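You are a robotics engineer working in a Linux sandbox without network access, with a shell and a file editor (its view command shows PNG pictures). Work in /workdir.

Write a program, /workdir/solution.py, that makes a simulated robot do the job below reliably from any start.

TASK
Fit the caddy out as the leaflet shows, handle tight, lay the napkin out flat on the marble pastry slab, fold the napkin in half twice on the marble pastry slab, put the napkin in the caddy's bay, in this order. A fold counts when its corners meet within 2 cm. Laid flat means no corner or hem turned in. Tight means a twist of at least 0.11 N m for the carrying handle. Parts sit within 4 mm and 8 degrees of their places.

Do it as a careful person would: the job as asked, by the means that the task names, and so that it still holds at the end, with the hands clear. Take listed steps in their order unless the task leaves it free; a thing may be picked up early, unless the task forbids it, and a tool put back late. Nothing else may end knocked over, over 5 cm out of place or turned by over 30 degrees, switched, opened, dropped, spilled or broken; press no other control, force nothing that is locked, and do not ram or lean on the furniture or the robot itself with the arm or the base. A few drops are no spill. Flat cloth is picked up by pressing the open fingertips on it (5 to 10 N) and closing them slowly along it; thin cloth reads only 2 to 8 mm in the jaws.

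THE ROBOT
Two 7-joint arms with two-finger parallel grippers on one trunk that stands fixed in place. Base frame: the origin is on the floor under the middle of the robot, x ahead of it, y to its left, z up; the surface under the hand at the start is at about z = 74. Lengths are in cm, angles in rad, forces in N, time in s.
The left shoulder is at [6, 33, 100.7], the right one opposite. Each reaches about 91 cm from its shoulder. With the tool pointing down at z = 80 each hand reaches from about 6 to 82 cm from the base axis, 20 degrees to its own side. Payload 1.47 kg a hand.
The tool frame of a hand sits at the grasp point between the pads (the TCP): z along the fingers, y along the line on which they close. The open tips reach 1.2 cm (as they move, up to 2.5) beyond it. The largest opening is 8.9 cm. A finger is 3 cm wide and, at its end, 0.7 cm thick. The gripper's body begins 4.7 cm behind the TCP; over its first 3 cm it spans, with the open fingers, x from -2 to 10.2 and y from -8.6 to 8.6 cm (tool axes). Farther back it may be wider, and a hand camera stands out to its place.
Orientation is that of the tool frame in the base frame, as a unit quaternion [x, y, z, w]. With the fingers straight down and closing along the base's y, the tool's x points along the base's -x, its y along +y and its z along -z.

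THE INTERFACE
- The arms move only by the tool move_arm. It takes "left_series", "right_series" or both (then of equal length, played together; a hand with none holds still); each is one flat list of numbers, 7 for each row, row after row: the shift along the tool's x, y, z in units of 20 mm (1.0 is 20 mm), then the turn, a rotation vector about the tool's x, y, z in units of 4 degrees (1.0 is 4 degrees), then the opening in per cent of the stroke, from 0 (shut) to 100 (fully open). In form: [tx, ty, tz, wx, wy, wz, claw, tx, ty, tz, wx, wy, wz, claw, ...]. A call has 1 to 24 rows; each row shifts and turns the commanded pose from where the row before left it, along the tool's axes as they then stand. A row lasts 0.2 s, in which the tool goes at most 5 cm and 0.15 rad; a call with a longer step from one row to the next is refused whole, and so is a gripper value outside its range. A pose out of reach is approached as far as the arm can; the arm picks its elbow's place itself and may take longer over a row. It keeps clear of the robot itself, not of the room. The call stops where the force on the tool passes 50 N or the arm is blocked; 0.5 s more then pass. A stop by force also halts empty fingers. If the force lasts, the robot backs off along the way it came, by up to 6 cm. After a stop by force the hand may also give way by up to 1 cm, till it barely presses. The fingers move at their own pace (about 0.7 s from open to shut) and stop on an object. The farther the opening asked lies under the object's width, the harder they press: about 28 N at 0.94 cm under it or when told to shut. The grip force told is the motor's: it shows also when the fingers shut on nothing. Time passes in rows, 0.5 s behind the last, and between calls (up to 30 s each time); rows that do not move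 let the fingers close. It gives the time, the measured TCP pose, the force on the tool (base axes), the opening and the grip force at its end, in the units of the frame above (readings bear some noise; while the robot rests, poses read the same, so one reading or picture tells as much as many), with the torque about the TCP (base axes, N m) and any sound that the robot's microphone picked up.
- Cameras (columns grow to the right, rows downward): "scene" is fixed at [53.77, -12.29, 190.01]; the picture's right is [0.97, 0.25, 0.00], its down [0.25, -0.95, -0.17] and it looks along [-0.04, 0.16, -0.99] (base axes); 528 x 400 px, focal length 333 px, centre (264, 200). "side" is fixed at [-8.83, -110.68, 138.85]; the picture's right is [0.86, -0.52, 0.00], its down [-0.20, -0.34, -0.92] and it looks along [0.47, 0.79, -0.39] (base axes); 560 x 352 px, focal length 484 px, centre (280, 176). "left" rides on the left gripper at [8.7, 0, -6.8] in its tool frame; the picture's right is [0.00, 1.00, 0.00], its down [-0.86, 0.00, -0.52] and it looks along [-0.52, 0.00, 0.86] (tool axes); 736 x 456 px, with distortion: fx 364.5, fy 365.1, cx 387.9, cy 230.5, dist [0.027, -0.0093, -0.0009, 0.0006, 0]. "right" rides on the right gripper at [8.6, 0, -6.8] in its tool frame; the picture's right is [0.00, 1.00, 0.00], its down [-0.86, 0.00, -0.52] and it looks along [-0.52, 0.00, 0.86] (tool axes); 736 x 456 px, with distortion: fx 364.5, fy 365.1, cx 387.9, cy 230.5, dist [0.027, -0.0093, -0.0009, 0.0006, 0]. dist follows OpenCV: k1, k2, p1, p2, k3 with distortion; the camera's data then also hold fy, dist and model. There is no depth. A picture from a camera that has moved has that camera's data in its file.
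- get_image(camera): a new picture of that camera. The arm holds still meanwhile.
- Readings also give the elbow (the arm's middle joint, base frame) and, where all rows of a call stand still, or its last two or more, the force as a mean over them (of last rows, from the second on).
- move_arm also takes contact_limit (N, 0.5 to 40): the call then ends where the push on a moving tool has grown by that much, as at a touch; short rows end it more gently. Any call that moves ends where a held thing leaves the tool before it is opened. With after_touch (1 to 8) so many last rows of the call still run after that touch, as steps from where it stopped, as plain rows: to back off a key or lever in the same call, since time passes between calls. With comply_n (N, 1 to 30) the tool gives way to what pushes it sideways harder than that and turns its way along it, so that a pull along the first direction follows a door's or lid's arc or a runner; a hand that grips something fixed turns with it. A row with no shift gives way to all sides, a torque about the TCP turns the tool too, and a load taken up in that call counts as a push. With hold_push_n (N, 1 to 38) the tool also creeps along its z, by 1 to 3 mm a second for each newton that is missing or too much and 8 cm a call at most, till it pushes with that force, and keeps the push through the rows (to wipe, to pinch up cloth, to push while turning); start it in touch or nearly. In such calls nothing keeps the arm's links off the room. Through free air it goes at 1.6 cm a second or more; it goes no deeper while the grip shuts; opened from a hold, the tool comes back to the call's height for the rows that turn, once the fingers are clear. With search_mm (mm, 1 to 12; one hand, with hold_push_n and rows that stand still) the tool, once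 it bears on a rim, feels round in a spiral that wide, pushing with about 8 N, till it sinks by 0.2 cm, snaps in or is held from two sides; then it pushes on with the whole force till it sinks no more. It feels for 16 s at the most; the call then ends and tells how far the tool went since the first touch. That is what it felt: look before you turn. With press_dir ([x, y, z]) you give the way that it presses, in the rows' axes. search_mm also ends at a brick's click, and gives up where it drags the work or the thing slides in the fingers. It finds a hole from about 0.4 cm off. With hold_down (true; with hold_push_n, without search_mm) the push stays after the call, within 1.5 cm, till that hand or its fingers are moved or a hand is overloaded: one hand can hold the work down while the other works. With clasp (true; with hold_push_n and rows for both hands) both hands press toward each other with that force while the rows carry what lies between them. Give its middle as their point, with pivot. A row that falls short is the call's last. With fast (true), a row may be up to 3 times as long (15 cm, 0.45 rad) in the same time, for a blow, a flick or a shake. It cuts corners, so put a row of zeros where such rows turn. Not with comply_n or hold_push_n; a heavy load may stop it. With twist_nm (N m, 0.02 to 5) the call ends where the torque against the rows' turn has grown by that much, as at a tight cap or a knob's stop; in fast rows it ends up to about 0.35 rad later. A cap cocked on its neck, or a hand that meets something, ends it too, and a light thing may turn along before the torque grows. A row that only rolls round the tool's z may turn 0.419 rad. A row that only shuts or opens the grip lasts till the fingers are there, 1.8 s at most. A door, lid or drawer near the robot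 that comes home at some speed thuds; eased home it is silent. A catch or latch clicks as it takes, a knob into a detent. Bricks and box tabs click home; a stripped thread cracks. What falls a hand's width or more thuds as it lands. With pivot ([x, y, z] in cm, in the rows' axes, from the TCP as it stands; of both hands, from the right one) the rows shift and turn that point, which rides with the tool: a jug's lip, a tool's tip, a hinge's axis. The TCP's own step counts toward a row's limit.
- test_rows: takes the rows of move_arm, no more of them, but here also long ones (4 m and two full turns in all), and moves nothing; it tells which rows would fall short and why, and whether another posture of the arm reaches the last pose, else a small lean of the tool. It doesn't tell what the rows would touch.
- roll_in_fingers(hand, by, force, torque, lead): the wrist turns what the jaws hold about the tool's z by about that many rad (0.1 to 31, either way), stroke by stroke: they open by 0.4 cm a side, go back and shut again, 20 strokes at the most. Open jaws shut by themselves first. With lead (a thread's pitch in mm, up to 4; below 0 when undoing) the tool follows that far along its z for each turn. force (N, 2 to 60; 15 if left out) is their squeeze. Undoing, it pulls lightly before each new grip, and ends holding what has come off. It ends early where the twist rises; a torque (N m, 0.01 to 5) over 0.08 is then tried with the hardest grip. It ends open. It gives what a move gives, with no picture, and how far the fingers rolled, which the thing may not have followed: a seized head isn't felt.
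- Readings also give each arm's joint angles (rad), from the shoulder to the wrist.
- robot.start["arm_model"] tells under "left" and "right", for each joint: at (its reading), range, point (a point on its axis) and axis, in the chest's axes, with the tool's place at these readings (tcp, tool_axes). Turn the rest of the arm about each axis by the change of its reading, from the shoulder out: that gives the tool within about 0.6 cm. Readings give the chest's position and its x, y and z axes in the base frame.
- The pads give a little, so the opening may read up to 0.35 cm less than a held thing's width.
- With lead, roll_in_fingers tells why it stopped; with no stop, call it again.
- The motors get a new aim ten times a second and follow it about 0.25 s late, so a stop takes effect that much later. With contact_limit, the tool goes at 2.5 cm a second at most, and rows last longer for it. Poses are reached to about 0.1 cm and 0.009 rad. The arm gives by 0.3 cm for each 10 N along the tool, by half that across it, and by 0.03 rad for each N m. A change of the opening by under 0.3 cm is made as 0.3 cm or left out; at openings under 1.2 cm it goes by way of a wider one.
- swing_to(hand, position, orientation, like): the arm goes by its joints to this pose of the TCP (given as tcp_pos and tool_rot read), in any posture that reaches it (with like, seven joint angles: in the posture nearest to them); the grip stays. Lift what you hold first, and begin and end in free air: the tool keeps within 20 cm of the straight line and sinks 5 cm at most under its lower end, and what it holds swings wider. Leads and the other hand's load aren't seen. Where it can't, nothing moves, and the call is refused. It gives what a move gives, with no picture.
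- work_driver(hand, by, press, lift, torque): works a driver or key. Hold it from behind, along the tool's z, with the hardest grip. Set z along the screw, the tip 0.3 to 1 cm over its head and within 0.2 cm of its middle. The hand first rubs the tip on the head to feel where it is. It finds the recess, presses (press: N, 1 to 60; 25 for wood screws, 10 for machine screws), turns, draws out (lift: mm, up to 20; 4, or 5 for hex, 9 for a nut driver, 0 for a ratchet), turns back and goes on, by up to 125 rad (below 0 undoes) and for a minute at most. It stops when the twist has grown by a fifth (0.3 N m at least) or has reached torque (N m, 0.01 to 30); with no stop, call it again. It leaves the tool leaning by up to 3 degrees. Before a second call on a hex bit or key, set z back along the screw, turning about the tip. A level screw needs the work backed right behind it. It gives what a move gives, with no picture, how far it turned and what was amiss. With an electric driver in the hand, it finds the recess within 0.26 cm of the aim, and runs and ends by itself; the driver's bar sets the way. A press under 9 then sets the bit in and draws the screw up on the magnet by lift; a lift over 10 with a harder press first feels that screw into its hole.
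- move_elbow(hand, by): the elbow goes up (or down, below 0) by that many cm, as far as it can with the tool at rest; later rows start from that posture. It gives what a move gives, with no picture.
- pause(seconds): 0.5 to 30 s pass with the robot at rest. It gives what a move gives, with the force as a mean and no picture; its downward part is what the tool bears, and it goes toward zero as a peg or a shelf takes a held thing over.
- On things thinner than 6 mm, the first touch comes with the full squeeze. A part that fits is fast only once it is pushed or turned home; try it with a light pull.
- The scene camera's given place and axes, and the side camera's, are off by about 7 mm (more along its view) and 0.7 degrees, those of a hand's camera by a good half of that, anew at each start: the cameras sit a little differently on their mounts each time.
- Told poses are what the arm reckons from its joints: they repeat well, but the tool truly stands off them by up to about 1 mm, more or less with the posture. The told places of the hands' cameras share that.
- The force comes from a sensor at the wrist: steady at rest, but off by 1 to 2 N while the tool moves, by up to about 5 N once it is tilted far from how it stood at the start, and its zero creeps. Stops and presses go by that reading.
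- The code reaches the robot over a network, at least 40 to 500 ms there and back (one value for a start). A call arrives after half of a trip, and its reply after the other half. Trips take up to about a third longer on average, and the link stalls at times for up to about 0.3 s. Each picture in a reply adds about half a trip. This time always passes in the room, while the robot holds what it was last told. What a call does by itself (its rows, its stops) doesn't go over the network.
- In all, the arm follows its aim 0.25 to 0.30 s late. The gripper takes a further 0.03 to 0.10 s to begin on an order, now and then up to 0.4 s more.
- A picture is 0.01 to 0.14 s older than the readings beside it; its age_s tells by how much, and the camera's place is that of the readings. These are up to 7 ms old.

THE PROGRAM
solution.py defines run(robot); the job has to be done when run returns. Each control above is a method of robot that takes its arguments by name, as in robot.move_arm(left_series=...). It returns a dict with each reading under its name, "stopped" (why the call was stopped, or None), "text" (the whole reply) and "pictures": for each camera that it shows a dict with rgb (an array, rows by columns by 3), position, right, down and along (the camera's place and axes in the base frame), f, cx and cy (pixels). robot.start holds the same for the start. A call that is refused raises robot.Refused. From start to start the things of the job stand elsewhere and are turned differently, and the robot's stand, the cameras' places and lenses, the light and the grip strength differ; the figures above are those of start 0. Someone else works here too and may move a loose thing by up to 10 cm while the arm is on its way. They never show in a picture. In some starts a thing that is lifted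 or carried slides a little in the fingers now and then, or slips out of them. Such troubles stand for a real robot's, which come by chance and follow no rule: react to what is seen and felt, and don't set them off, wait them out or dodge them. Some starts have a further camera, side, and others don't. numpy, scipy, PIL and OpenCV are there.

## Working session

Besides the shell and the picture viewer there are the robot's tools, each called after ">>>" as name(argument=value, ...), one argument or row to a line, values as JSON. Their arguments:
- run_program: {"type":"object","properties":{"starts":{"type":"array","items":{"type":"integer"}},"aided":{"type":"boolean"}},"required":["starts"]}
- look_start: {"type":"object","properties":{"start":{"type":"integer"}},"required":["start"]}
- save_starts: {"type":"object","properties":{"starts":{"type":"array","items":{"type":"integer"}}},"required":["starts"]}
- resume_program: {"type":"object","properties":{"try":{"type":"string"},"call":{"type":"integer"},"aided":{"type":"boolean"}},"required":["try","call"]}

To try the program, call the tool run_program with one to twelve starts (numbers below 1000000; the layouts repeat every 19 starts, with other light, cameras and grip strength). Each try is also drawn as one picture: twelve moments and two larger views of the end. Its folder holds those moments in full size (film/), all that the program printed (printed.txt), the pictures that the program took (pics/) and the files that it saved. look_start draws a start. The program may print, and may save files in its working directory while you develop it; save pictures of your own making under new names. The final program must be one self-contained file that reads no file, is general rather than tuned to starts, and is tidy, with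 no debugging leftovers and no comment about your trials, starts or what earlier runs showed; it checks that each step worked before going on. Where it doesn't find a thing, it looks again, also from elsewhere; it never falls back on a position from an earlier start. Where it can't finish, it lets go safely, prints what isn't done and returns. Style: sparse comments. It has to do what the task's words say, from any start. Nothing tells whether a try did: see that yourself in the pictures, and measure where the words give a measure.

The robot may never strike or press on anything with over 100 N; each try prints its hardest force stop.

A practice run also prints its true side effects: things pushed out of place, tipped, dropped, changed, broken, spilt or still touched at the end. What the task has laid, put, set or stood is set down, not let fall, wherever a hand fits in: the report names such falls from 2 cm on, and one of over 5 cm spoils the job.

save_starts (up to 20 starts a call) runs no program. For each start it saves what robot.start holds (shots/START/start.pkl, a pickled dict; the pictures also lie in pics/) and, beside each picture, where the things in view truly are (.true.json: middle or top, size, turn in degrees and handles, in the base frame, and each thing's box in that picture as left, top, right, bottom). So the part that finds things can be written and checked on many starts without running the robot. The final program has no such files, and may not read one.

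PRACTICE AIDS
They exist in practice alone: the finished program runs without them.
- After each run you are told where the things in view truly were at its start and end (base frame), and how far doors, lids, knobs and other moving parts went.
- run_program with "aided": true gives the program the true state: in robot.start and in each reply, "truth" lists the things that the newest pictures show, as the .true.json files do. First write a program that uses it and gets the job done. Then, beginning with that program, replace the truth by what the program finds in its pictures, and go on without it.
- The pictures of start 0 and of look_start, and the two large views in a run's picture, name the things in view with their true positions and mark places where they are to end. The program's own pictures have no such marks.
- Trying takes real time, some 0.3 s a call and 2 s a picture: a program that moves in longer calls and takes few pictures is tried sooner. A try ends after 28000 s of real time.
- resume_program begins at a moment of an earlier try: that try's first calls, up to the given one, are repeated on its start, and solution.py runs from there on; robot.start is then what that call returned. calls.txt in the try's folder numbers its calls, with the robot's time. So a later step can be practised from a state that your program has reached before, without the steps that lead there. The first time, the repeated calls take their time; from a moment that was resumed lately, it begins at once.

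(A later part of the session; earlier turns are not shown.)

```bash
cd /workdir; sed -n 520,530p src/cloth_do.py; cat src/core.py
```

```text
                    frame, rest = self.aim(hold, frame, stations[upto(3):])
                self.glide(rest, step)
                self.holding(hold, hands)
                return self.finish(hold, frame)
            self.glide([{hand: (position + 2.5 * UP, axes) for hand, (position, axes) in station.items()}
                        for station in stations[trial - 2::-1]], step)
        self.let_go(np.zeros(2))
        if hold.kind in ("tip", "chord", "part"):
            self.barred.append(hold)

    def finish(self, hold, frame):
"""Fits out the table caddy, then lays out, folds and stows the napkin."""
import copy
import itertools
import math
from contextlib import suppress
from functools import cached_property

import cv2
import numpy as np
from scipy import ndimage
from scipy.optimize import least_squares
from scipy.spatial.transform import Rotation

HANDS = ("left", "right")
OTHER = {"left": "right", "right": "left"}
UP = np.array([0.0, 0.0, 1.0])
STROKE = 8.9
TIP, FINGER = 2.45, 1.5
CAMERA = np.array([8.7, 0, -6.8])


class Failed(Exception):
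    """A step that cannot be done."""


class Halted(Exception):
    """A move that ended before its goal."""


class Slipped(Halted):
    """A move that ended because a held thing left the fingers."""


class Short(Halted):
    """A move that ended where an arm could reach no farther."""


# ---------------------------------------------------------------- geometry

def unit(v):
    v = np.asarray(v, float)
    return v / (np.linalg.norm(v, axis=-1, keepdims=True) + 1e-12)


def norm(v):
    return float(np.linalg.norm(v))


def wrap(angle):
    return (angle + np.pi) % (2 * np.pi) - np.pi


def ray(angle):
    return np.array([math.cos(angle), math.sin(angle)])


def bearing(v):
    return math.atan2(v[1], v[0])


def across(v):
    return np.array([-v[1], v[0]])


def at(xy, z):
    xy = np.asarray(xy, float)[..., :2]
    return np.concatenate([xy, np.broadcast_to(z, xy.shape[:-1])[..., None]], -1)


def ramp(value, zero, one):
    return np.clip((value - zero) / (one - zero), 0, 1)


def turn(rotvec):
    return Rotation.from_rotvec(rotvec).as_matrix()


def rotvec(matrix):
    return Rotation.from_matrix(matrix).as_rotvec()


def swing(start, end):
    """The rotation vector of the shortest turn from one direction to another."""
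    normal = np.cross(start, end)
    return unit(normal) * math.atan2(norm(normal), np.dot(start, end))


def tool(heading, lean=0.0, toward=None):
    """Tool axes with the camera's side at `heading` and the fingers leaning toward `toward`."""
    c, s = ray(heading)
    toward = heading if toward is None else toward
    tilt = np.stack([lean * np.sin(toward), -lean * np.cos(toward), 0 * lean], -1)
    return turn(tilt) @ np.array([[c, s, 0], [s, -c, 0], [0, 0, -1.0]])


def split(axes):
    """Tool axes as (swing away from straight down, heading)."""
    tilt = swing(-UP, axes[:, 2])
    return tilt, bearing(turn(-tilt) @ axes[:, 0])


def aimed(eye, target, heading):
    """The pose at which the hand's camera stands at `eye` and has `target` in the clear part of its picture."""
    axes = tool(heading)
    axes = turn(swing(axes @ (-0.36, 0, 0.93), target - eye)) @ axes
    return eye - axes @ CAMERA, axes


def tip_length(width):
    return float(np.interp(width, [0, 1.7, 3.5, 5.3, 7.1, 8.9], [2.45, 2.52, 2.44, 2.25, 1.83, 1.22]))


def lattice(*axes):
    return np.stack(np.meshgrid(*axes, indexing="ij"), -1).reshape(-1, len(axes)).astype(float)


class Rect:
    def __init__(self, centre, angle, size=(0, 0)):
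        self.centre, self.angle, self.size = np.asarray(centre, float)[:2], angle, np.asarray(size, float)
        self.axes = np.array([ray(angle), across(ray(angle))])

    def local(self, xy):
        return (np.asarray(xy, float)[..., :2] - self.centre) @ self.axes.T

    def world(self, local):
        return self.centre + np.asarray(local, float)[..., :2] @ self.axes

    def margin(self, xy):
        """How far inside the rectangle; below zero outside."""
        return (self.size / 2 - abs(self.local(xy))).min(-1)

    def corners(self):
        return self.world(np.array([(-1, -1), (1, -1), (1, 1), (-1, 1)]) * self.size / 2)


# ---------------------------------------------------------------- pictures

def pixel_values(image, pixels):
    flat = pixels.astype(np.float32).reshape(-1, 2)
    values = cv2.remap(image, np.resize(flat, (len(flat) // 512 + 1, 512, 2)), None, cv2.INTER_LINEAR)
    return values.reshape((-1,) + image.shape[2:])[:len(flat)].reshape(pixels.shape[:-1] + image.shape[2:])


class View:
    """A picture with the place of its camera."""

    def __init__(self, picture, hand=None, pose=None, width=None, mount=None, white=None):
        self.rgb = np.asarray(picture["rgb"])
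        self.hand, self.pose, self.width, self.white = hand, pose, width, white
        axes = np.array([picture["right"], picture["down"], picture["along"]], float).T
        self.told = (np.array(picture["position"], float), Rotation.from_matrix(axes).as_matrix())
        self.focal = np.array([picture["f"], picture.get("fy", picture["f"])], float)
        self.centre = np.array([picture["cx"], picture["cy"]], float) - 0.5
        self.dist = np.array(picture.get("dist", np.zeros(5)), float)
        self.correct(np.zeros(6) if mount is None else mount)
        self.clear = np.ones(self.rgb.shape[:2], np.float32)
        if pose is not None:
            half, tip = width / 2, tip_length(width) + 0.3
            for side in (-1, 1):
                corners = [(x, side * y, z) for x in (-1.8, 1.8)
                           for y, z in ((half - 0.2, tip), (half + 1.2, tip), (half - 0.2, -4.7),
                                        (half + 2.4, tip - 4.2), (half + 4.4, -4.7))]
                self.hide(pose[0] + np.array(corners) @ pose[1].T)

    def correct(self, mount):
        origin, axes = self.told
        self.origin, self.axes = origin + axes @ mount[:3], axes @ turn(mount[3:])
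        return self

    def hide(self, points):
        cv2.fillConvexPoly(self.clear, cv2.convexHull(self.project(points).round().astype(np.int32)), 0)

    def without(self, hulls):
        """The same picture with these bodies masked."""
        view = copy.copy(self)
        view.clear = self.clear.copy()
        for points in hulls:
            if ((points - self.origin) @ self.axes[:, 2]).min() > 1:
                view.hide(points)
        return view

    def _distort(self, x, y):
        k1, k2, p1, p2, k3 = self.dist
        x, y = np.clip(x, -9, 9), np.clip(y, -9, 9)
        r2 = np.minimum(x * x + y * y, 2.5)
        gain = 1 + r2 * (k1 + r2 * (k2 + r2 * k3))
        return (x * gain + 2 * p1 * x * y + p2 * (r2 + 2 * x * x),
                y * gain + p1 * (r2 + 2 * y * y) + 2 * p2 * x * y)

    def project(self, points):
        local = (np.asarray(points, float) - self.origin) @ self.axes
        depth = np.maximum(local[..., 2], 1e-3)
        x, y = self._distort(local[..., 0] / depth, local[..., 1] / depth)
        return np.stack([x, y], -1) * self.focal + self.centre

    def sample(self, image, points):
        return pixel_values(image, self.project(points))

    def sees(self, points):
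        return self.sample(self.clear, points) > 0.99

    @cached_property
    def soft(self):
        return cv2.GaussianBlur(self.rgb.astype(np.float32), (0, 0), 0.8) + 4

    @cached_property
    def paints(self):
        """How much each pixel looks like each of the things' surfaces, from 0 to 1."""
        red, light, blue = np.moveaxis(np.log(self.soft / np.float32(self.white)), -1, 0)
        red, blue = red - light, blue - light
        walnut = ramp(red + 0.6 * blue, 0.09, 0.16) * ramp(light, -0.45, -0.7)
        return {"silver": ramp(blue, -0.2, -0.08) * ramp(red, 0.14, 0.07) * ramp(light, -1.3, -0.9),
                "cream": ramp(light, -0.95, -0.65) * ramp(blue, -0.48, -0.33),
                "black": ramp(light, -0.85, -1.25) * (1 - walnut * ramp(blue, -0.35, -0.25)),
                "green": ramp(red + 0.38 * blue, -0.04, -0.12) * ramp(red, 0.17, 0.1),
                "yellow": ramp(blue, -0.42, -0.62) * ramp(red, 0.07, 0.13) * ramp(red + 0.4 * blue, 0.05, 0.0),
                "walnut": walnut, "dark": ramp(light, -0.6, -1.0)}


class Grid:
    """A level map: rows run along x, columns along y."""

    def __init__(self, centre, half, step, z):
        self.step, self.z = step, z
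        self.corner = np.asarray(centre[:2], float) - half
        self.shape = tuple(int(round(n)) + 1 for n in 2 * np.broadcast_to(half, 2) / step)
        self.xy = self.place(np.moveaxis(np.indices(self.shape), 0, -1))
        self.points = at(self.xy, z)

    def place(self, cells):
        return self.corner + np.asarray(cells, float) * self.step

    def cell(self, xy):
        return (np.asarray(xy, float)[..., :2] - self.corner) / self.step

    def read(self, image, xy):
        return pixel_values(image.astype(np.float32), self.cell(xy)[..., ::-1])


def fit_edges(views, curves, spread, reaches=(6, 3.5, 2.5)):
    """Shifts a model onto the edges in the pictures; gives the shift and the share of edges found in place.

    curves(view, shift) gives the edge points in sight as a function of the shift, and their directions.
    Each picture may also be off by about a pixel as a whole.
    """
    count, spread = len(spread), np.array(spread, float)
    x = np.zeros(count + 2 * len(views))
    for reach in reaches:
        steps, slopes, gaps, weights, total = np.arange(-reach, reach + 0.1, 0.5), [], [], [], 0
        for index, view in enumerate(views):
            points, ways = curves(view, x[:count] * spread)
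            pixels = view.project(points(x[:count] * spread))
            normals = unit(view.project(points(x[:count] * spread) + 0.01 * ways) - pixels)[:, ::-1] * (-1, 1)
            slope, own = np.zeros((len(pixels), len(x))), slice(count + 2 * index, count + 2 * index + 2)
            for i, nudge in enumerate(0.01 * np.eye(count)):
                slope[:, i] = 100 * ((view.project(points((x[:count] + nudge) * spread)) - pixels) * normals).sum(1)
            slope[:, own] = 0.6 * normals
            probes = (pixels + 0.6 * x[own])[:, None] + steps[:, None] * normals[:, None]
            ahead, behind = (pixel_values(view.soft, probes + side * normals[:, None]) for side in (1, -1))
            change = (ahead - behind) / (ahead + behind + 1).mean(1, keepdims=True)
            change = 2 * np.linalg.norm(2 * change - change[..., 1:2] * (1.6, 1.3, 1.6), axis=-1)
            peak = np.argmax(change * np.exp(-0.7 * (steps / reach) ** 2), 1)
            strength = change[np.arange(len(peak)), peak]
            near = np.maximum(change - 0.7 * strength[:, None], 0) * (abs(steps - steps[peak, None]) < 2.1) + 1e-9
            seen = pixel_values(view.clear, probes).min(1) > 0.99
            slopes.append(slope)
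            gaps.append(near @ steps / near.sum(1) + slope @ x)
            weights.append(seen * ramp(strength, 0.05, 0.14))
            total += seen.sum()
        slopes, gaps, weights = map(np.concatenate, (slopes, gaps, weights))
        for _ in range(8):
            misfit = slopes @ x - gaps
            trust = 0.5 * weights / (1 + (misfit / (0.25 * reach)) ** 2)
            x = np.linalg.solve(slopes.T * trust @ slopes + np.eye(len(x)), slopes.T * trust @ gaps)
    return x[:count] * spread, float(weights @ ramp(abs(misfit), 1.6, 0.8) / max(total, 20))


# ---------------------------------------------------------------- robot

class Rig:
    """The two arms and their cameras, addressed by poses in the base frame."""

    def __init__(self, robot):
        self.robot, self.state = robot, robot.start
        self.grip = dict.fromkeys(HANDS, 100.0)
        self.mount, self.white = {}, {}
        chest = np.array(robot.start["chest position"], float)
        model = robot.start["arm_model"]
        self.shoulder = {hand: chest + model[hand]["point"][0] for hand in HANDS}
        self.sense = {hand: -np.sign(np.dot(model[hand]["axis"][6], model[hand]["tool_axes"][2]))
                      for hand in HANDS}
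        self.yaw = {hand: np.sign(model[hand]["axis"][0][2]) for hand in HANDS}
        self.table = 74.0

    def pose(self, hand):
        return (np.array(self.state[hand + "_tcp_pos"], float),
                Rotation.from_quat(self.state[hand + "_tool_rot"]).as_matrix())

    def width(self, hand):
        return float(self.state[hand + "_gripper_width"])

    def force(self, hand):
        return np.array(self.state.get(hand + "_mean force", self.state[hand + "_ft_force"]), float)

    def outward(self, hand, point):
        return bearing(np.asarray(point)[:2] - self.shoulder[hand][:2])

    def wrist(self, hand):
        """How far the camera's side is turned from pointing away from the shoulder."""
        position, axes = self.pose(hand)
        joint = self.sense[hand] * self.state[hand + "_joint angles"][6]
        return joint + wrap(split(axes)[1] - self.outward(hand, position) - joint)

    def slack(self, hand, position, axes):
        """How much farther the arm could stretch, or fold, at this pose."""
        arm = position - 24.7 * axes[..., 2] - self.shoulder[hand]
        along = (arm * axes[..., 2]).sum(-1)
        stretch = np.hypot(along, np.sqrt((arm * arm).sum(-1) - along ** 2) - 7.6)
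        return np.min([64.4 - stretch, np.linalg.norm(arm[..., :2], axis=-1) - 20.0, position[..., 0] - 21.0], axis=0)

    def in_reach(self, hand, position, axes):
        """The nearest pose toward or away from the shoulder that the arm reaches."""
        shifts = np.arange(-40, 40, 0.5)
        positions = position + np.outer(shifts, at(ray(self.outward(hand, position)), 0))
        return positions[np.argmax(np.minimum(self.slack(hand, positions, axes), 0.6) - 0.01 * abs(shifts))], axes

    def call(self, name, **arguments):
        try:
            self.state = getattr(self.robot, name)(**arguments)
        except self.robot.Refused as refusal:
            raise Halted(str(refusal)) from refusal
        return self.state["stopped"]

    def look(self, camera):
        hand = ()
        if camera in HANDS:
            self.call("pause", seconds=0.5)
            hand = camera, self.pose(camera), self.width(camera), self.mount.get(camera)
        return View(self.picture(camera), *hand, white=self.white.get(camera))

    def picture(self, camera):
        return self.robot.get_image(camera=camera)["pictures"][camera]

    def leg(self, hand, start, end, wrist, step):
        """The poses between two poses, turning the way that the wrist can."""
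        (p0, r0), (p1, r1) = start, end
        (swing0, heading0), (swing1, heading1) = split(r0), split(r1)
        spin = wrap(heading1 - heading0)
        after = wrist + spin - wrap(self.outward(hand, p1) - self.outward(hand, p0))
        if abs(after) > max(np.pi, abs(wrist)) and abs(spin) > 0.15:
            spin, after = spin - math.copysign(2 * np.pi, after), after - math.copysign(2 * np.pi, after)
        tilt = norm(swing1 - swing0)
        turning = math.hypot(spin, tilt) + 0.3 * min(abs(spin), tilt)
        count = max(norm(p1 - p0) / step, turning / 0.145, 1)

        def pose_at(t):
            return p0 + t * (p1 - p0), turn(swing0 + t * (swing1 - swing0)) @ tool(heading0 + t * spin)

        return math.ceil(count - 1e-6), pose_at, after

    def trace(self, stations, step=4.5):
        """Each hand's (position, axes, grip) row by row, through stations that give hands such a triple.

        None keeps a value; a station may also give its own "step" and a least number of "rows".
        """
        hands = [hand for hand in HANDS if any(hand in station for station in stations)]
        trace = {hand: [(*self.pose(hand), self.grip[hand])] for hand in hands}
        wrist = {hand: self.wrist(hand) for hand in hands}
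        for station in stations:
            legs = {}
            for hand in hands:
                given = tuple(station.get(hand, ())) + (None,) * 3
                position, axes, grip = (old if new is None else new for old, new in zip(trace[hand][-1], given))
                rows, pose_at, wrist[hand] = self.leg(hand, trace[hand][-1][:2], (position, axes), wrist[hand],
                                                      station.get("step", step))
                legs[hand] = rows, pose_at, float(np.clip(grip, 0, 100))
            count = max(max(rows for rows, _, _ in legs.values()), station.get("rows", 1))
            for hand, (_, pose_at, grip) in legs.items():
                trace[hand] += [(*pose_at((i + 1) / count), grip) for i in range(count)]
        return trace

    def play(self, rows, **options):
        """Runs rows for one hand or both; tells whether they ended at a touch that was asked for."""
        total = len(next(iter(rows.values())))
        size = math.ceil(total / math.ceil(total / 24))
        for first in range(0, total, size):
            parts = {hand: part[first:first + size] for hand, part in rows.items()}
            self.grip.update({hand: part[-1][6] for hand, part in parts.items()})
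            stopped = self.call("move_arm", **options, **{hand + "_series": [float(v) for row in part for v in row]
                                                          for hand, part in parts.items()})
            if stopped and "left the tool" in stopped:
                raise Slipped(stopped)
            if stopped and ("passed its limit" in stopped or "blocked" in stopped):
                raise Halted(stopped)
            if stopped or "out of reach" in self.state["text"]:
                return bool(stopped)
        return False

    @staticmethod
    def rows(trace):
        return [[*(r0.T @ (p1 - p0) / 2), *(np.degrees(rotvec(r0.T @ r1)) / 4), grip]
                for (p0, r0, _), (p1, r1, grip) in zip(trace, trace[1:])]

    def possible(self, stations):
        """Asks the robot whether its arms could follow the stations."""
        series = {}
        for hand, trace in self.trace(stations).items():
            picks = np.unique(np.linspace(0, len(trace) - 1, 25).round().astype(int))
            series[hand + "_series"] = np.ravel(self.rows([trace[i] for i in picks])).tolist()
        try:
            return "fall short" not in self.robot.test_rows(**series)["text"]
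        except self.robot.Refused:
            return True

    def move(self, stations, step=4.5, **options):
        traces = self.trace(stations, step)
        touched = self.play({hand: self.rows(trace) for hand, trace in traces.items()}, **options)
        if not options and any(norm(self.pose(hand)[0] - trace[-1][0]) > 1.5 for hand, trace in traces.items()):
            raise Short("a pose is out of reach")
        return touched

    def go(self, hand, *stops, step=4.5, **options):
        return self.move([{hand: stop} for stop in stops], step, **options)

    def above(self, hand, height, grip=None):
        """The hand's pose, raised if it is lower than this over the table."""
        position, axes = self.pose(hand)
        return *self.in_reach(hand, at(position, max(position[2], self.table + height)), axes), grip

    def over(self, hand, spot, height, offset=(0, 0)):
        """The pose for a picture of a spot on the table."""
        eye = at(np.add(spot[:2], offset), self.table + height)
        return self.in_reach(hand, *aimed(eye, at(spot, self.table), self.outward(hand, spot)))

    def parked(self, hand):
        side = np.sign(self.shoulder[hand][1])
        return at(self.shoulder[hand][:2] + [34, 10 * side], self.table + 34), tool(0.3 * side, 0.25)
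```

```bash
cd /workdir; cat src/parts_do.py
```

```text
# ---------------------------------------------------------------- fitting the caddy out

# For each part: how far above its foot the fingertips end, and its width there.
GRASPS = {"handle": (6.8, 2.6), "salt shaker": (2.1, 3.4), "pepper shaker": (2.1, 3.4),
          "toothpick holder": (2.0, 2.8), "mustard pot": (1.8, 4.4), "lid": (1.25, 1.4)}
DEPTHS = dict.fromkeys(HOLES, 1.2) | {"handle": 0.8, "lid": 0.63}
# How far a part has to sink to be in its hole, and where to try for the hole.
SUNK = dict.fromkeys(HOLES, 0.6) | {"handle": 0.35, "lid": 0.3}
PECKS = [at(radius * ray(2 * np.pi * i / count), 0) for radius, count in ((0, 1), (0.2, 6), (0, 1), (0.4, 9)) for i in range(count)]
# Heights over the table of the table, the board, the bay's floor, the caddy's top, and of the handle in its block.
LEVELS, BLOCK = np.array([0.0, 1.0, CADDY_TOP - BAY_DEPTH, CADDY_TOP]), 1.8
LEVEL = np.eye(3)[:2]
# How far the fingers may stand off a part's axis: to set it upright, and only to move it while it lies.
COCKS, CROSSWISE = (0, 0.2, -0.2, 0.35, -0.35, 0.55, 0.7, -0.55, -0.7), (1.57, -1.57, 1.25, -1.25, 1.9, -1.9)
HOVER = 3.2
TWIST, PITCH_MM = 0.16, 1.0


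def percent(width):
    return min(100 * width / STROKE, 100)


class Fitter:
    """Puts the parts into the caddy with one hand, in the leaflet's order."""

    def __init__(self, rig, room, slab, views):
        self.rig, self.room, self.slab, self.hand = rig, room, slab, "left"
        self.top, self.caddy = rig.table + CADDY_TOP, None
        self.places, self.hints, self.seated = {}, {}, set()
        self.load, self.tight = None, False
        self.find_caddy([view for view in views if view.hand])

    def free_holes(self):
        return [name for name in HOLES if name not in self.seated]

    def seat(self, name):
        if name == "lid":
            return Place(self.seat("mustard pot").along(SHAPES["mustard pot"].height - DEPTHS[name]))
        return Place(at(self.caddy.world((HOLES[name][0], HOLE_ROW)), self.top - DEPTHS[name]))

    def in_seat(self, name, place):
        offset = place.foot - self.seat(name).foot
        return norm(offset[:2]) < 0.4 and abs(offset[2]) < (0.7 if name == "handle" else 0.3) and place.tilt < 0.1

    def note_caddy(self, caddy):
        self.caddy = caddy
        width, length = CADDY
        for name, centre, size in (("row", (0, HOLE_ROW), (width, 5.8)), ("end", (0, 0.4 - length / 2), (width, 0.8)),
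                                   ("side", (width / 2 - 0.4, 0), (0.8, length)),
                                   ("other side", (0.4 - width / 2, 0), (0.8, length))):
            self.room.add("caddy " + name, Rect(caddy.world(centre), caddy.angle, size), self.top)
        for name in self.seated:
            self.note(name, self.seat(name))

    def shift_caddy(self, shift):
        self.note_caddy(Rect(self.caddy.centre + shift[:2], self.caddy.angle, CADDY))

    def note(self, name, place):
        shape, self.places[name] = SHAPES[name], place
        middle, lean = place.along(shape.height / 2), math.sin(place.tilt)
        self.room.add(name, Rect(middle, bearing(place.axis), (shape.height * lean, 0)),
                      max(place.along(shape.height)[2], place.foot[2]) + shape.radius * lean, shape.radius)

    def note_found(self, name, place):
        """Notes a loose part; an upright one stands on a surface of known height."""
        levels = self.rig.table + (np.array([BLOCK]) if name == "handle" else LEVELS)
        level = levels[np.argmin(abs(levels - place.foot[2]))]
        if place.tilt < 0.1 and abs(level - place.foot[2]) < 0.4 and not self.in_seat(name, place):
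            place = Place(at(place.along(SHAPES[name].height / 2), level))
            if name == "handle":
                self.room.add("block", Rect(place.foot, 0), level + 0.8, 3.2)
        self.note(name, place)

    def forget(self, name):
        if name in self.places:
            self.hints[name] = self.places.pop(name).along(SHAPES[name].height / 2)
        self.room.boxes.pop(name, None)
        self.seated.discard(name)

    def masked(self, view, before=None, but=()):
        """A picture without the known parts, or without those that stand before a place."""
        far = np.inf if before is None else norm(before - view.origin)
        return view.without([hull for name, place in self.places.items() for hull in SHAPES[name].hulls(place)
                             if name not in but and norm(place.along(SHAPES[name].height) - view.origin) < far])

    def find_caddy(self, views=()):
        first = self.caddy.centre if self.caddy else self.slab.centre + (0, 40)
        for spot in [None] * bool(views) + [first + shift for shift in ((0, 0), (10, -12), (-5, 15))]:
            if spot is not None:
                views = [self.room.view(self.hand, spot, 46, offset) for offset in ((-6, 0), (6, -12))]
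            caddy = find_caddy(views, self.rig.table, self.free_holes(), self.caddy)
            log(self.rig, 'caddy', find_caddy.info, caddy and (caddy.centre, np.degrees(caddy.angle)), TRUTH.get('table caddy'))
            if caddy:
                return self.note_caddy(caddy)
        raise Failed("the caddy was not found")

    def follow_caddy(self, view, holes):
        """Fits the caddy anew to a close picture; tells whether it is there."""
        views, old = [self.masked(view)], self.caddy
        for steps, least in (((0,), 0.62), ((0, -0.7, 0.7, -1.4, 1.4), 0.5)):
            guesses = [Rect(old.centre + shift, old.angle, CADDY) for shift in lattice(steps, steps)]
            caddy, share = fit_caddy(views, guesses, self.rig.table, holes, 0.35)
            log(self.rig, ' caddy', caddy.centre - old.centre, np.degrees(caddy.angle - old.angle), share)
            if share > least + 0.15 * (norm(caddy.centre - old.centre) > 0.5):
                self.note_caddy(caddy)
                return True
        return False

    def search(self, name, views, spot, half, floors, upright=False):
        grid = Grid(spot, half, 0.25 if half < 20 else 0.5, self.rig.table)
        free = self.room.distance(grid.points, [box for box in self.room.boxes if "leaflet" not in box]) > 0.5
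        return SHAPES[name].search([self.masked(view) for view in views], grid, free & (grid.xy[..., 0] > 18),
                                   self.rig.table + np.array(floors), upright)

    def sweep(self, spot):
        """Looks at a wide area from three sides; notes the parts that clearly stand there, and hints of the others."""
        views = [self.room.view(self.hand, spot + (ahead, 0), 46, offset)
                 for ahead, offset in ((4, (-8, -22)), (7, (5, 0)), (0, (-2, 20)))]
        for upright in (True, False):
            for name in [name for name in SHAPES if name not in self.places]:
                place = self.search(name, views, spot, 36, (0, 1, 1.7), upright)
                log(self.rig, 'found', NPIC[0], name, place.foot, place.axis, place.edges, place.score, 'ERR', err(name, place))
                if upright and place.edges > 0.6 and place.score > 0.61:
                    self.note_found(name, place)
                elif not upright and place.score > 0.4:
                    self.hints[name] = place.along(SHAPES[name].height / 2)

    def study(self, name):
        """Looks closely at where a part was last seen, for the part in any position."""
        spot, seat = self.hints.pop(name), self.seat(name)
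        out = self.rig.outward(self.hand, spot)
        views = [self.room.view(self.hand, spot, 30, 12 * ray(out + side)) for side in (-1.9, 0, 1.9)]
        place = SHAPES[name].settle([self.masked(view, seat.along(SHAPES[name].height / 2)) for view in views], seat,
                                    (0.25, 0.25, 0.02), 0.25 * LEVEL, DEPTHS[name] + 0.02)
        if not (place.edges > 0.55 and place.score > 0.5 and self.in_seat(name, place)):
            place = self.search(name, views, spot, 14, [*LEVELS, seat.foot[2] - self.rig.table])
        log(self.rig, 'studied', NPIC[0], name, place.foot, place.axis, place.edges, place.score, 'ERR', err(name, place))
        if place.edges > 0.5 and place.score > 0.45:
            self.note_found(name, place)

    def locate(self, name):
        away = unit(self.caddy.centre - self.slab.centre)
        for shift in (None, 20 * away, (0, 0), 38 * away, 20 * away + (16, 0), 20 * away - (16, 0), -30 * away):
            if name not in self.places and shift is not None:
                self.hints.clear()
                self.sweep(self.caddy.centre + shift)
            for other in [other for other in SHAPES if other in self.hints]:
                self.study(other)
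            if name in self.places:
                return self.places[name]
        raise Failed(f"the {name} was not found")

    def best_pose(self, name, feet, turns, held, front, floor, cost=0.0):
        """Of the poses that put a held part's foot at these places, turned so, the one with most room."""
        rig, hand = self.rig, self.hand
        axes = turns @ held[1].T
        positions = feet - axes @ held[0]
        margin = np.minimum(self.room.margins(hand, positions, axes, front, [name], floor),
                            self.room.margins(hand, positions + 6 * UP, axes, front, [name]))
        wrist = np.array([wrap(split(r)[1] - rig.outward(hand, p)) for p, r in zip(positions, axes)])
        margin = np.minimum(margin, 10 * (WRIST_RANGE - abs(wrist)))
        merit = np.minimum(margin, 0.3) * 8 + np.minimum(margin, 1.5) - cost - 0.03 * abs(wrist - rig.wrist(hand))
        best = np.argmax(merit)
        return merit[best], margin[best], (positions[best], axes[best])

    def setting(self, name, held, foot, floor):
        """The best pose to set a held part upright at a place, if possible with that place in sight."""
        turns = turn(np.outer(np.radians(np.arange(0, 360, 7.5)), UP))
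        eyes = turns @ held[1].T @ (CAMERA - held[0]) + (HOVER + 1) * UP
        sight = self.room.distance(foot + np.linspace(0.3, 0.7, 8)[:, None] * eyes[:, None], [name]).min(1)
        return self.best_pose(name, foot, turns, held, finger_shape(GRASPS[name][1] + 0.9), floor, 0.6 * ramp(sight, 1, 0))

    def grasp(self, name, place, cocks):
        """The best way to take a part, as (merit, room left, pose, opening)."""
        height, width = GRASPS[name]
        lowest = min(place.foot[2], place.along(SHAPES[name].height)[2]) - SHAPES[name].radius * math.sin(place.tilt)
        spins = bearing(place.axis) + np.radians(np.arange(0, 360, 10))
        turns, options = turn(swing(UP, place.axis)) @ turn(np.outer(spins, UP)), []
        for cock in cocks:
            frame, past = tool(0, cock).T, 0.25 * width * (abs(cock) > 1)
            held = (tip_length(width) - past) * UP - frame @ UP * (height + FINGER * abs(math.sin(cock))), frame
            if past:
                cost = abs(math.cos(cock)) + 3 * ((turns @ frame[2])[:, 2] + 1)
            else:
                fits = self.setting(name, held, self.seat(name).foot, self.top)[1] > 0.3
                cost = abs(cock) * (2 + 6 * (name == "handle")) + 0.8 * (not fits)
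            for gap in (1.8, 1.0):
                options.append((*self.best_pose(name, place.foot, turns, held, finger_shape(width + gap), lowest,
                                                cost + 0.5 * (gap < 1.5)), width + gap))
        return max(options, key=lambda option: option[0])

    def take(self, name):
        """Grips a part where a last look shows it; gives its place."""
        rig, hand, shape = self.rig, self.hand, SHAPES[name]
        before = self.places[name]
        ways = [self.grasp(name, before, COCKS)]
        if ways[0][1] < 0.1 and before.tilt > 1:
            ways.append(self.grasp(name, before, CROSSWISE))
        _, margin, (position, axes), opening = max(ways, key=lambda way: way[1])
        log(rig, ' grasp', margin, position, split(axes), opening, len(ways))
        if margin < -0.7:
            raise Failed(f"there is no room to take the {name}")
        back = UP * (shape.height - GRASPS[name][0] + 3.0 if before.tilt < 1 else 6.0)
        self.room.reach(hand, (position + back, axes), percent(opening))
        view = self.masked(rig.look(hand), before.along(shape.height / 2), [name])
        place = shape.settle([view], before, (0.3, 0.15, 0.03) if before.tilt > 1e-4 else (0.3, 0.04, 0.002),
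                             0.35 * LEVEL, 0.75 if name == "handle" else -1.0)
        log(rig, 'close', NPIC[0], name, place.foot - before.foot, place.axis, place.edges, place.score, 'ERR', err(name, place))
        if not place.shown or norm(place.foot - before.foot) > 0.9:
            raise Halted(f"the {name} is not where it was")
        self.note(name, place)
        change = turn(swing(before.axis, place.axis))
        position, axes = place.foot + change @ (position - before.foot), change @ axes
        rig.go(hand, (position + back - 1.5 * UP, axes))
        if rig.go(hand, (position, axes), step=0.6, contact_limit=4) and rig.pose(hand)[0][2] > position[2] + 0.6:
            raise Halted("the fingers met something")
        rig.go(hand, (None, None, 0))
        log(rig, ' shut', rig.width(hand), rig.force(hand), rig.pose(hand)[0] - position)
        self.check_hold(name)
        return place

    def holds(self, name):
        return abs(self.rig.width(self.hand) - GRASPS[name][1] + 0.05) < 0.4

    def check_hold(self, name):
        if not self.holds(name):
            raise Halted(f"the {name} is not in the fingers")

    def held(self, place):
        """A part's foot and axes as seen from the tool."""
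        position, axes = self.rig.pose(self.hand)
        return axes.T @ (place.foot - position), axes.T @ turn(swing(UP, place.axis))

    def placed(self, held):
        position, axes = self.rig.pose(self.hand)
        return Place(position + axes @ held[0], axes @ held[1][:, 2])

    def carry(self, name, held, pose):
        shape = SHAPES[name]
        load = [(*(held[0] + z * held[1][:, 2]), shape.radius) for z in np.arange(0, shape.height, 1.5)]
        front = np.concatenate([finger_shape(GRASPS[name][1]), load])
        self.room.travel(self.hand, pose, front, self.top + 1.0, [name], wanted=1.2)
        self.check_hold(name)

    def inspect(self, name, held):
        """Looks at the held part and at where it goes; gives how it is held."""
        rig, shape = self.rig, SHAPES[name]
        view, expected = rig.look(self.hand), self.placed(held)
        clear = self.masked(view, expected.along(shape.height / 2), [name])
        place = shape.settle([clear], expected, (0.25, 0.03, 0.02 if name == "handle" else 0.004), 0.25 * view.pose[1].T[:1])
        log(rig, 'held', NPIC[0], name, view.pose[1].T @ (place.foot - expected.foot), place.axis - expected.axis, place.edges, place.score, 'ERR', err(name, place), rig.width(self.hand))
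        if not place.shown or norm(place.foot - expected.foot) > 0.35:
            slid = [shape.refine([clear], Place(expected.along(-drop), expected.axis), (0.08, 0.3, 0.004), (8, 5, 3))
                    for drop in np.arange(0, 3.0, 0.3)]
            place = max([place, *slid], key=lambda fit: fit.edges + fit.score + 0.12 * (fit is place))
            log(rig, ' SLID', view.pose[1].T @ (place.foot - expected.foot), place.edges, place.score, 'ERR', err(name, place))
        if place.edges < 0.3:
            raise Halted(f"the {name} lies askew in the fingers")
        self.note(name, place)
        if name == "lid":
            seat = self.seat("mustard pot")
            pot = SHAPES["mustard pot"].settle([self.masked(view, but=["mustard pot"])], seat, (0.3, 0.04, 0.002),
                                               0.3 * LEVEL, DEPTHS["mustard pot"])
            log(rig, ' pot', pot.foot - seat.foot, pot.edges, 'ERR', err('mustard pot', pot))
            if pot.edges > 0.5:
                self.shift_caddy(pot.foot - seat.foot)
                return self.held(place)
        elif self.follow_caddy(view, self.free_holes()):
            return self.held(place)
        raise Halted("the caddy is not where it was")

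    def press(self):
        self.rig.play({self.hand: [[0] * 7] * 7}, hold_push_n=6, press_dir=list(self.rig.pose(self.hand)[1].T @ -UP))

    def caught(self, free):
        """Whether the held part, just off what it bore on, is held from both sides; if so it is pressed home."""
        rig, (position, axes) = self.rig, self.rig.pose(self.hand)
        position, side, pushes = position + 0.3 * UP, at(unit(axes[:2, 1]), 0), []
        for shift in (0.3, -0.3):
            rig.go(self.hand, (position + 0.5 * shift * side,), (position + shift * side,), (), (), ())
            pushes.append((rig.force(self.hand) - free) @ side)
        rig.go(self.hand, (position + 0.3 * (pushes[0] + pushes[1]) / (abs(pushes[0]) + abs(pushes[1]) + 2) * side,))
        log(rig, ' caught', pushes, free)
        if caught := min(-pushes[0], pushes[1]) > 1.2:
            self.press()
        return caught

    def lower(self, name, held, foot, pecks):
        """Lowers the held part upright until it bears, at one place after another.

        Gives None once it has sunk in, else how far over its seat it seems to bear.
        """
        rig, hand, heights = self.rig, self.hand, []
        axes, free = turn(swing(self.placed(held).axis, UP)) @ rig.pose(hand)[1], rig.force(hand)
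        for shift in pecks:
            position = foot + shift - axes @ held[0]
            hover = position + (max([DEPTHS[name], *heights]) + 0.6) * UP
            rig.go(hand, rig.above(hand, hover[2] - rig.table), (hover, axes), (), step=1.5)
            rig.go(hand, (position - 3.0 * UP, axes), step=0.2, contact_limit=3)
            log(rig, ' lowered', self.placed(held).foot - foot, rig.force(hand))
            if self.placed(held).foot[2] - foot[2] > 0.25:
                self.press()
                log(rig, ' pressed', self.placed(held).foot - foot, rig.force(hand))
            self.check_hold(name)
            heights.append(height := self.placed(held).foot[2] - foot[2])
            if abs(height) < 0.25 or height < np.median(heights) - SUNK[name]:
                return None
            if (len(heights) == 1 or abs(height - DEPTHS[name]) > 0.12) and self.caught(free):
                return None
        return np.median(heights)

    def release(self, name):
        rig, hand = self.rig, self.hand
        self.load = None
        rig.move([{hand: (None, None, percent(max(rig.width(hand), GRASPS[name][1]) + 0.9)), "rows": 3}])
        height = rig.pose(hand)[0][2] - rig.table + SHAPES[name].height - GRASPS[name][0] + 3.0
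        rig.go(hand, rig.above(hand, min(height, 20)), step=2.5)

    def tighten(self):
        """Screws the handle in, if the fingers are in line with it."""
        rig, rolled, self.load = self.rig, 0.0, None
        for _ in range(3 * (norm(split(rig.pose(self.hand)[1])[0]) < 0.08)):
            stopped = rig.call("roll_in_fingers", hand=self.hand, by=25, force=20, torque=TWIST, lead=PITCH_MM)
            log(rig, 'roll', rig.pose(self.hand)[0], rig.width(self.hand), stopped, rig.state.get("fingers rolled"))
            rolled += abs(float(rig.state["fingers rolled"]))
            again, self.tight = self.tight, "torque asked for" in (stopped or "")
            if self.tight and (again or rolled > 12) or "nothing" in (stopped or ""):
                return

    def set_aside(self, name, held):
        """Sets a part down in the bay for another grip: upright, or lying so that its top is within reach."""
        rig, hand, shape, now = self.rig, self.hand, SHAPES[name], self.placed(held)
        spot = at(self.caddy.world(BAY_CENTRE), self.top - BAY_DEPTH)
        lying = now.tilt > 1 and (abs(held[1][2, 2]) < 0.55 or name == "handle")
        options = [] if lying else [self.setting(name, held, spot, spot[2])[::2]]
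        for angle in np.radians(np.arange(0, 360 * lying, 20)):
            axis = at(ray(angle), 0)
            place = Place(spot + shape.radius * UP - shape.height / 2 * axis, axis)
            change = turn((angle - bearing(now.axis)) * UP) @ turn(swing(now.axis, at(unit(now.axis[:2]), 0)))
            merit, _, pose = self.best_pose(name, place.foot, (change @ rig.pose(hand)[1] @ held[1])[None], held,
                                            finger_shape(GRASPS[name][1] + 0.9), spot[2])
            options.append((merit + self.grasp(name, place, (0.7, -0.7))[0], pose))
        position, axes = max(options, key=lambda option: option[0])[1]
        log(rig, ' aside', [option[0] for option in options], position, split(axes))
        self.carry(name, held, (position + HOVER * UP, axes))
        rig.go(hand, (position - 1.5 * UP, axes), step=0.2, contact_limit=3)
        self.note(name, self.placed(held))
        self.load = None
        raise Halted(f"the {name} needs another grip")

    def put(self, name, taken):
        """Takes the held part into its seat. Where it bears too high or low, it has slid in the fingers."""
        rig, hand, held, axis = self.rig, self.hand, taken, taken[1][:, 2]
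        _, margin, pose = self.setting(name, held, self.seat(name).foot, self.top)
        log(rig, ' setting', margin, pose[0], split(pose[1]))
        if margin < 0.1 or abs(axis[2]) < 0.55:
            self.set_aside(name, held)
        for pecks in (PECKS[:1], PECKS[:8], PECKS):
            self.carry(name, held, (self.seat(name).along(DEPTHS[name] + HOVER) - pose[1] @ held[0], pose[1]))
            held = self.inspect(name, held)
            if (height := self.lower(name, held, self.seat(name).foot, pecks)) is None:
                self.note(name, self.placed(held))
                return self.shift_caddy(self.placed(held).foot - self.seat(name).foot)
            rig.go(hand, (rig.pose(hand)[0] + HOVER * UP,), step=1.5)
            if abs(height - DEPTHS[name]) > 0.12:
                held = taken[0] - max((taken[0] - held[0]) @ axis + height - DEPTHS[name], 0) * axis, taken[1]
        raise Halted(f"the {name} does not go in")

    def seen(self, name, view):
        """Where a picture shows a part that should sit in its place."""
        seat = self.seat(name)
        place = SHAPES[name].settle([self.masked(view, seat.along(SHAPES[name].height / 2), [name, "mustard pot"])],
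                                    seat, (0.25, 0.25, 0.02), 0.25 * LEVEL, DEPTHS[name] + 0.02)
        log(self.rig, 'seated', NPIC[0], name, place.foot - seat.foot, place.tilt, place.edges, place.score, 'ERR', err(name, place), 'GOAL', err(name, seat))
        return place

    def sits(self, name, view):
        place = self.seen(name, view)
        return place.shown and self.in_seat(name, place)

    def confirm(self, name):
        """Checks with the hand just above it that a part sits in its place."""
        view = self.rig.look(self.hand)
        self.note(name, self.seat(name))
        holes = [hole for hole in self.free_holes() if hole != name]
        if holes and not self.follow_caddy(view, holes) or not self.sits(name, view):
            raise Halted(f"the {name} does not sit in its place")

    def misplaced(self):
        """Looks the fitted caddy over; gives the loose parts that show in their places from no side.

        The lid stands for the pot that it hides.
        """
        names = [name for name in SHAPES if name not in ("handle", "mustard pot")]
        self.room.park(OTHER[self.hand])
        for offset in ((0, -16), (0, 14), (-12, -8), (12, 8)):
            view = self.room.view(self.hand, self.caddy.world((0, HOLE_ROW - 3)), 36, offset @ self.caddy.axes)
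            if not self.follow_caddy(view, []):
                self.find_caddy()
            shifts = [place.foot - self.seat(name).foot for name in SHAPES if (place := self.seen(name, view)).shown]
            if len(shifts) > 2:
                self.shift_caddy(np.median(shifts, 0))
            if not (names := [name for name in names if not self.sits(name, view)]):
                break
        return names

    def recover(self, name):
        """Sets a part that is still held back where it came from, and gets the hand clear."""
        rig, hand = self.rig, self.hand
        if self.load and self.holds(name):
            held, (position, axes), place = self.load
            self.carry(name, held, (position + 2.0 * UP, axes))
            rig.go(hand, (position - 0.5 * UP,), step=0.2, contact_limit=3)
            self.note(name, place)
        elif self.load:
            self.note(name, self.placed(self.load[0]))
        self.release(name)
        self.forget(name)
        self.find_caddy()

    def fit(self, name):
        rig, hand = self.rig, self.hand
        if name == "handle" and self.tight:
            return
        entered = self.in_seat(name, self.locate(name))
        if entered and name != "handle":
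            return
        place = self.take(name)
        if not entered:
            self.load = self.held(place), rig.pose(hand), place
            self.put(name, self.load[0])
        if name == "handle":
            self.tighten()
        self.release(name)
        self.confirm(name)
        if name == "handle" and not self.tight:
            raise Halted("the handle is not tight")

    def fit_firmly(self, name):
        for again in range(10):
            with suppress(Halted):
                if again:
                    self.recover(name)
                self.fit(name)
                self.seated.add(name)
                return self.note(name, self.seat(name))
        with suppress(Halted):
            self.recover(name)
        raise Failed(f"the {name} could not be put in its place")

    def fit_out(self):
        """Fits the parts that are missing, until a look shows them all in their places."""
        for _ in range(3):
            for name in SHAPES:
                if name not in self.seated:
                    self.fit_firmly(name)
            if not (names := self.misplaced()):
                return
            for name in names:
                self.forget(name)
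        raise Failed("not shown in place: " + ", ".join(names))
```

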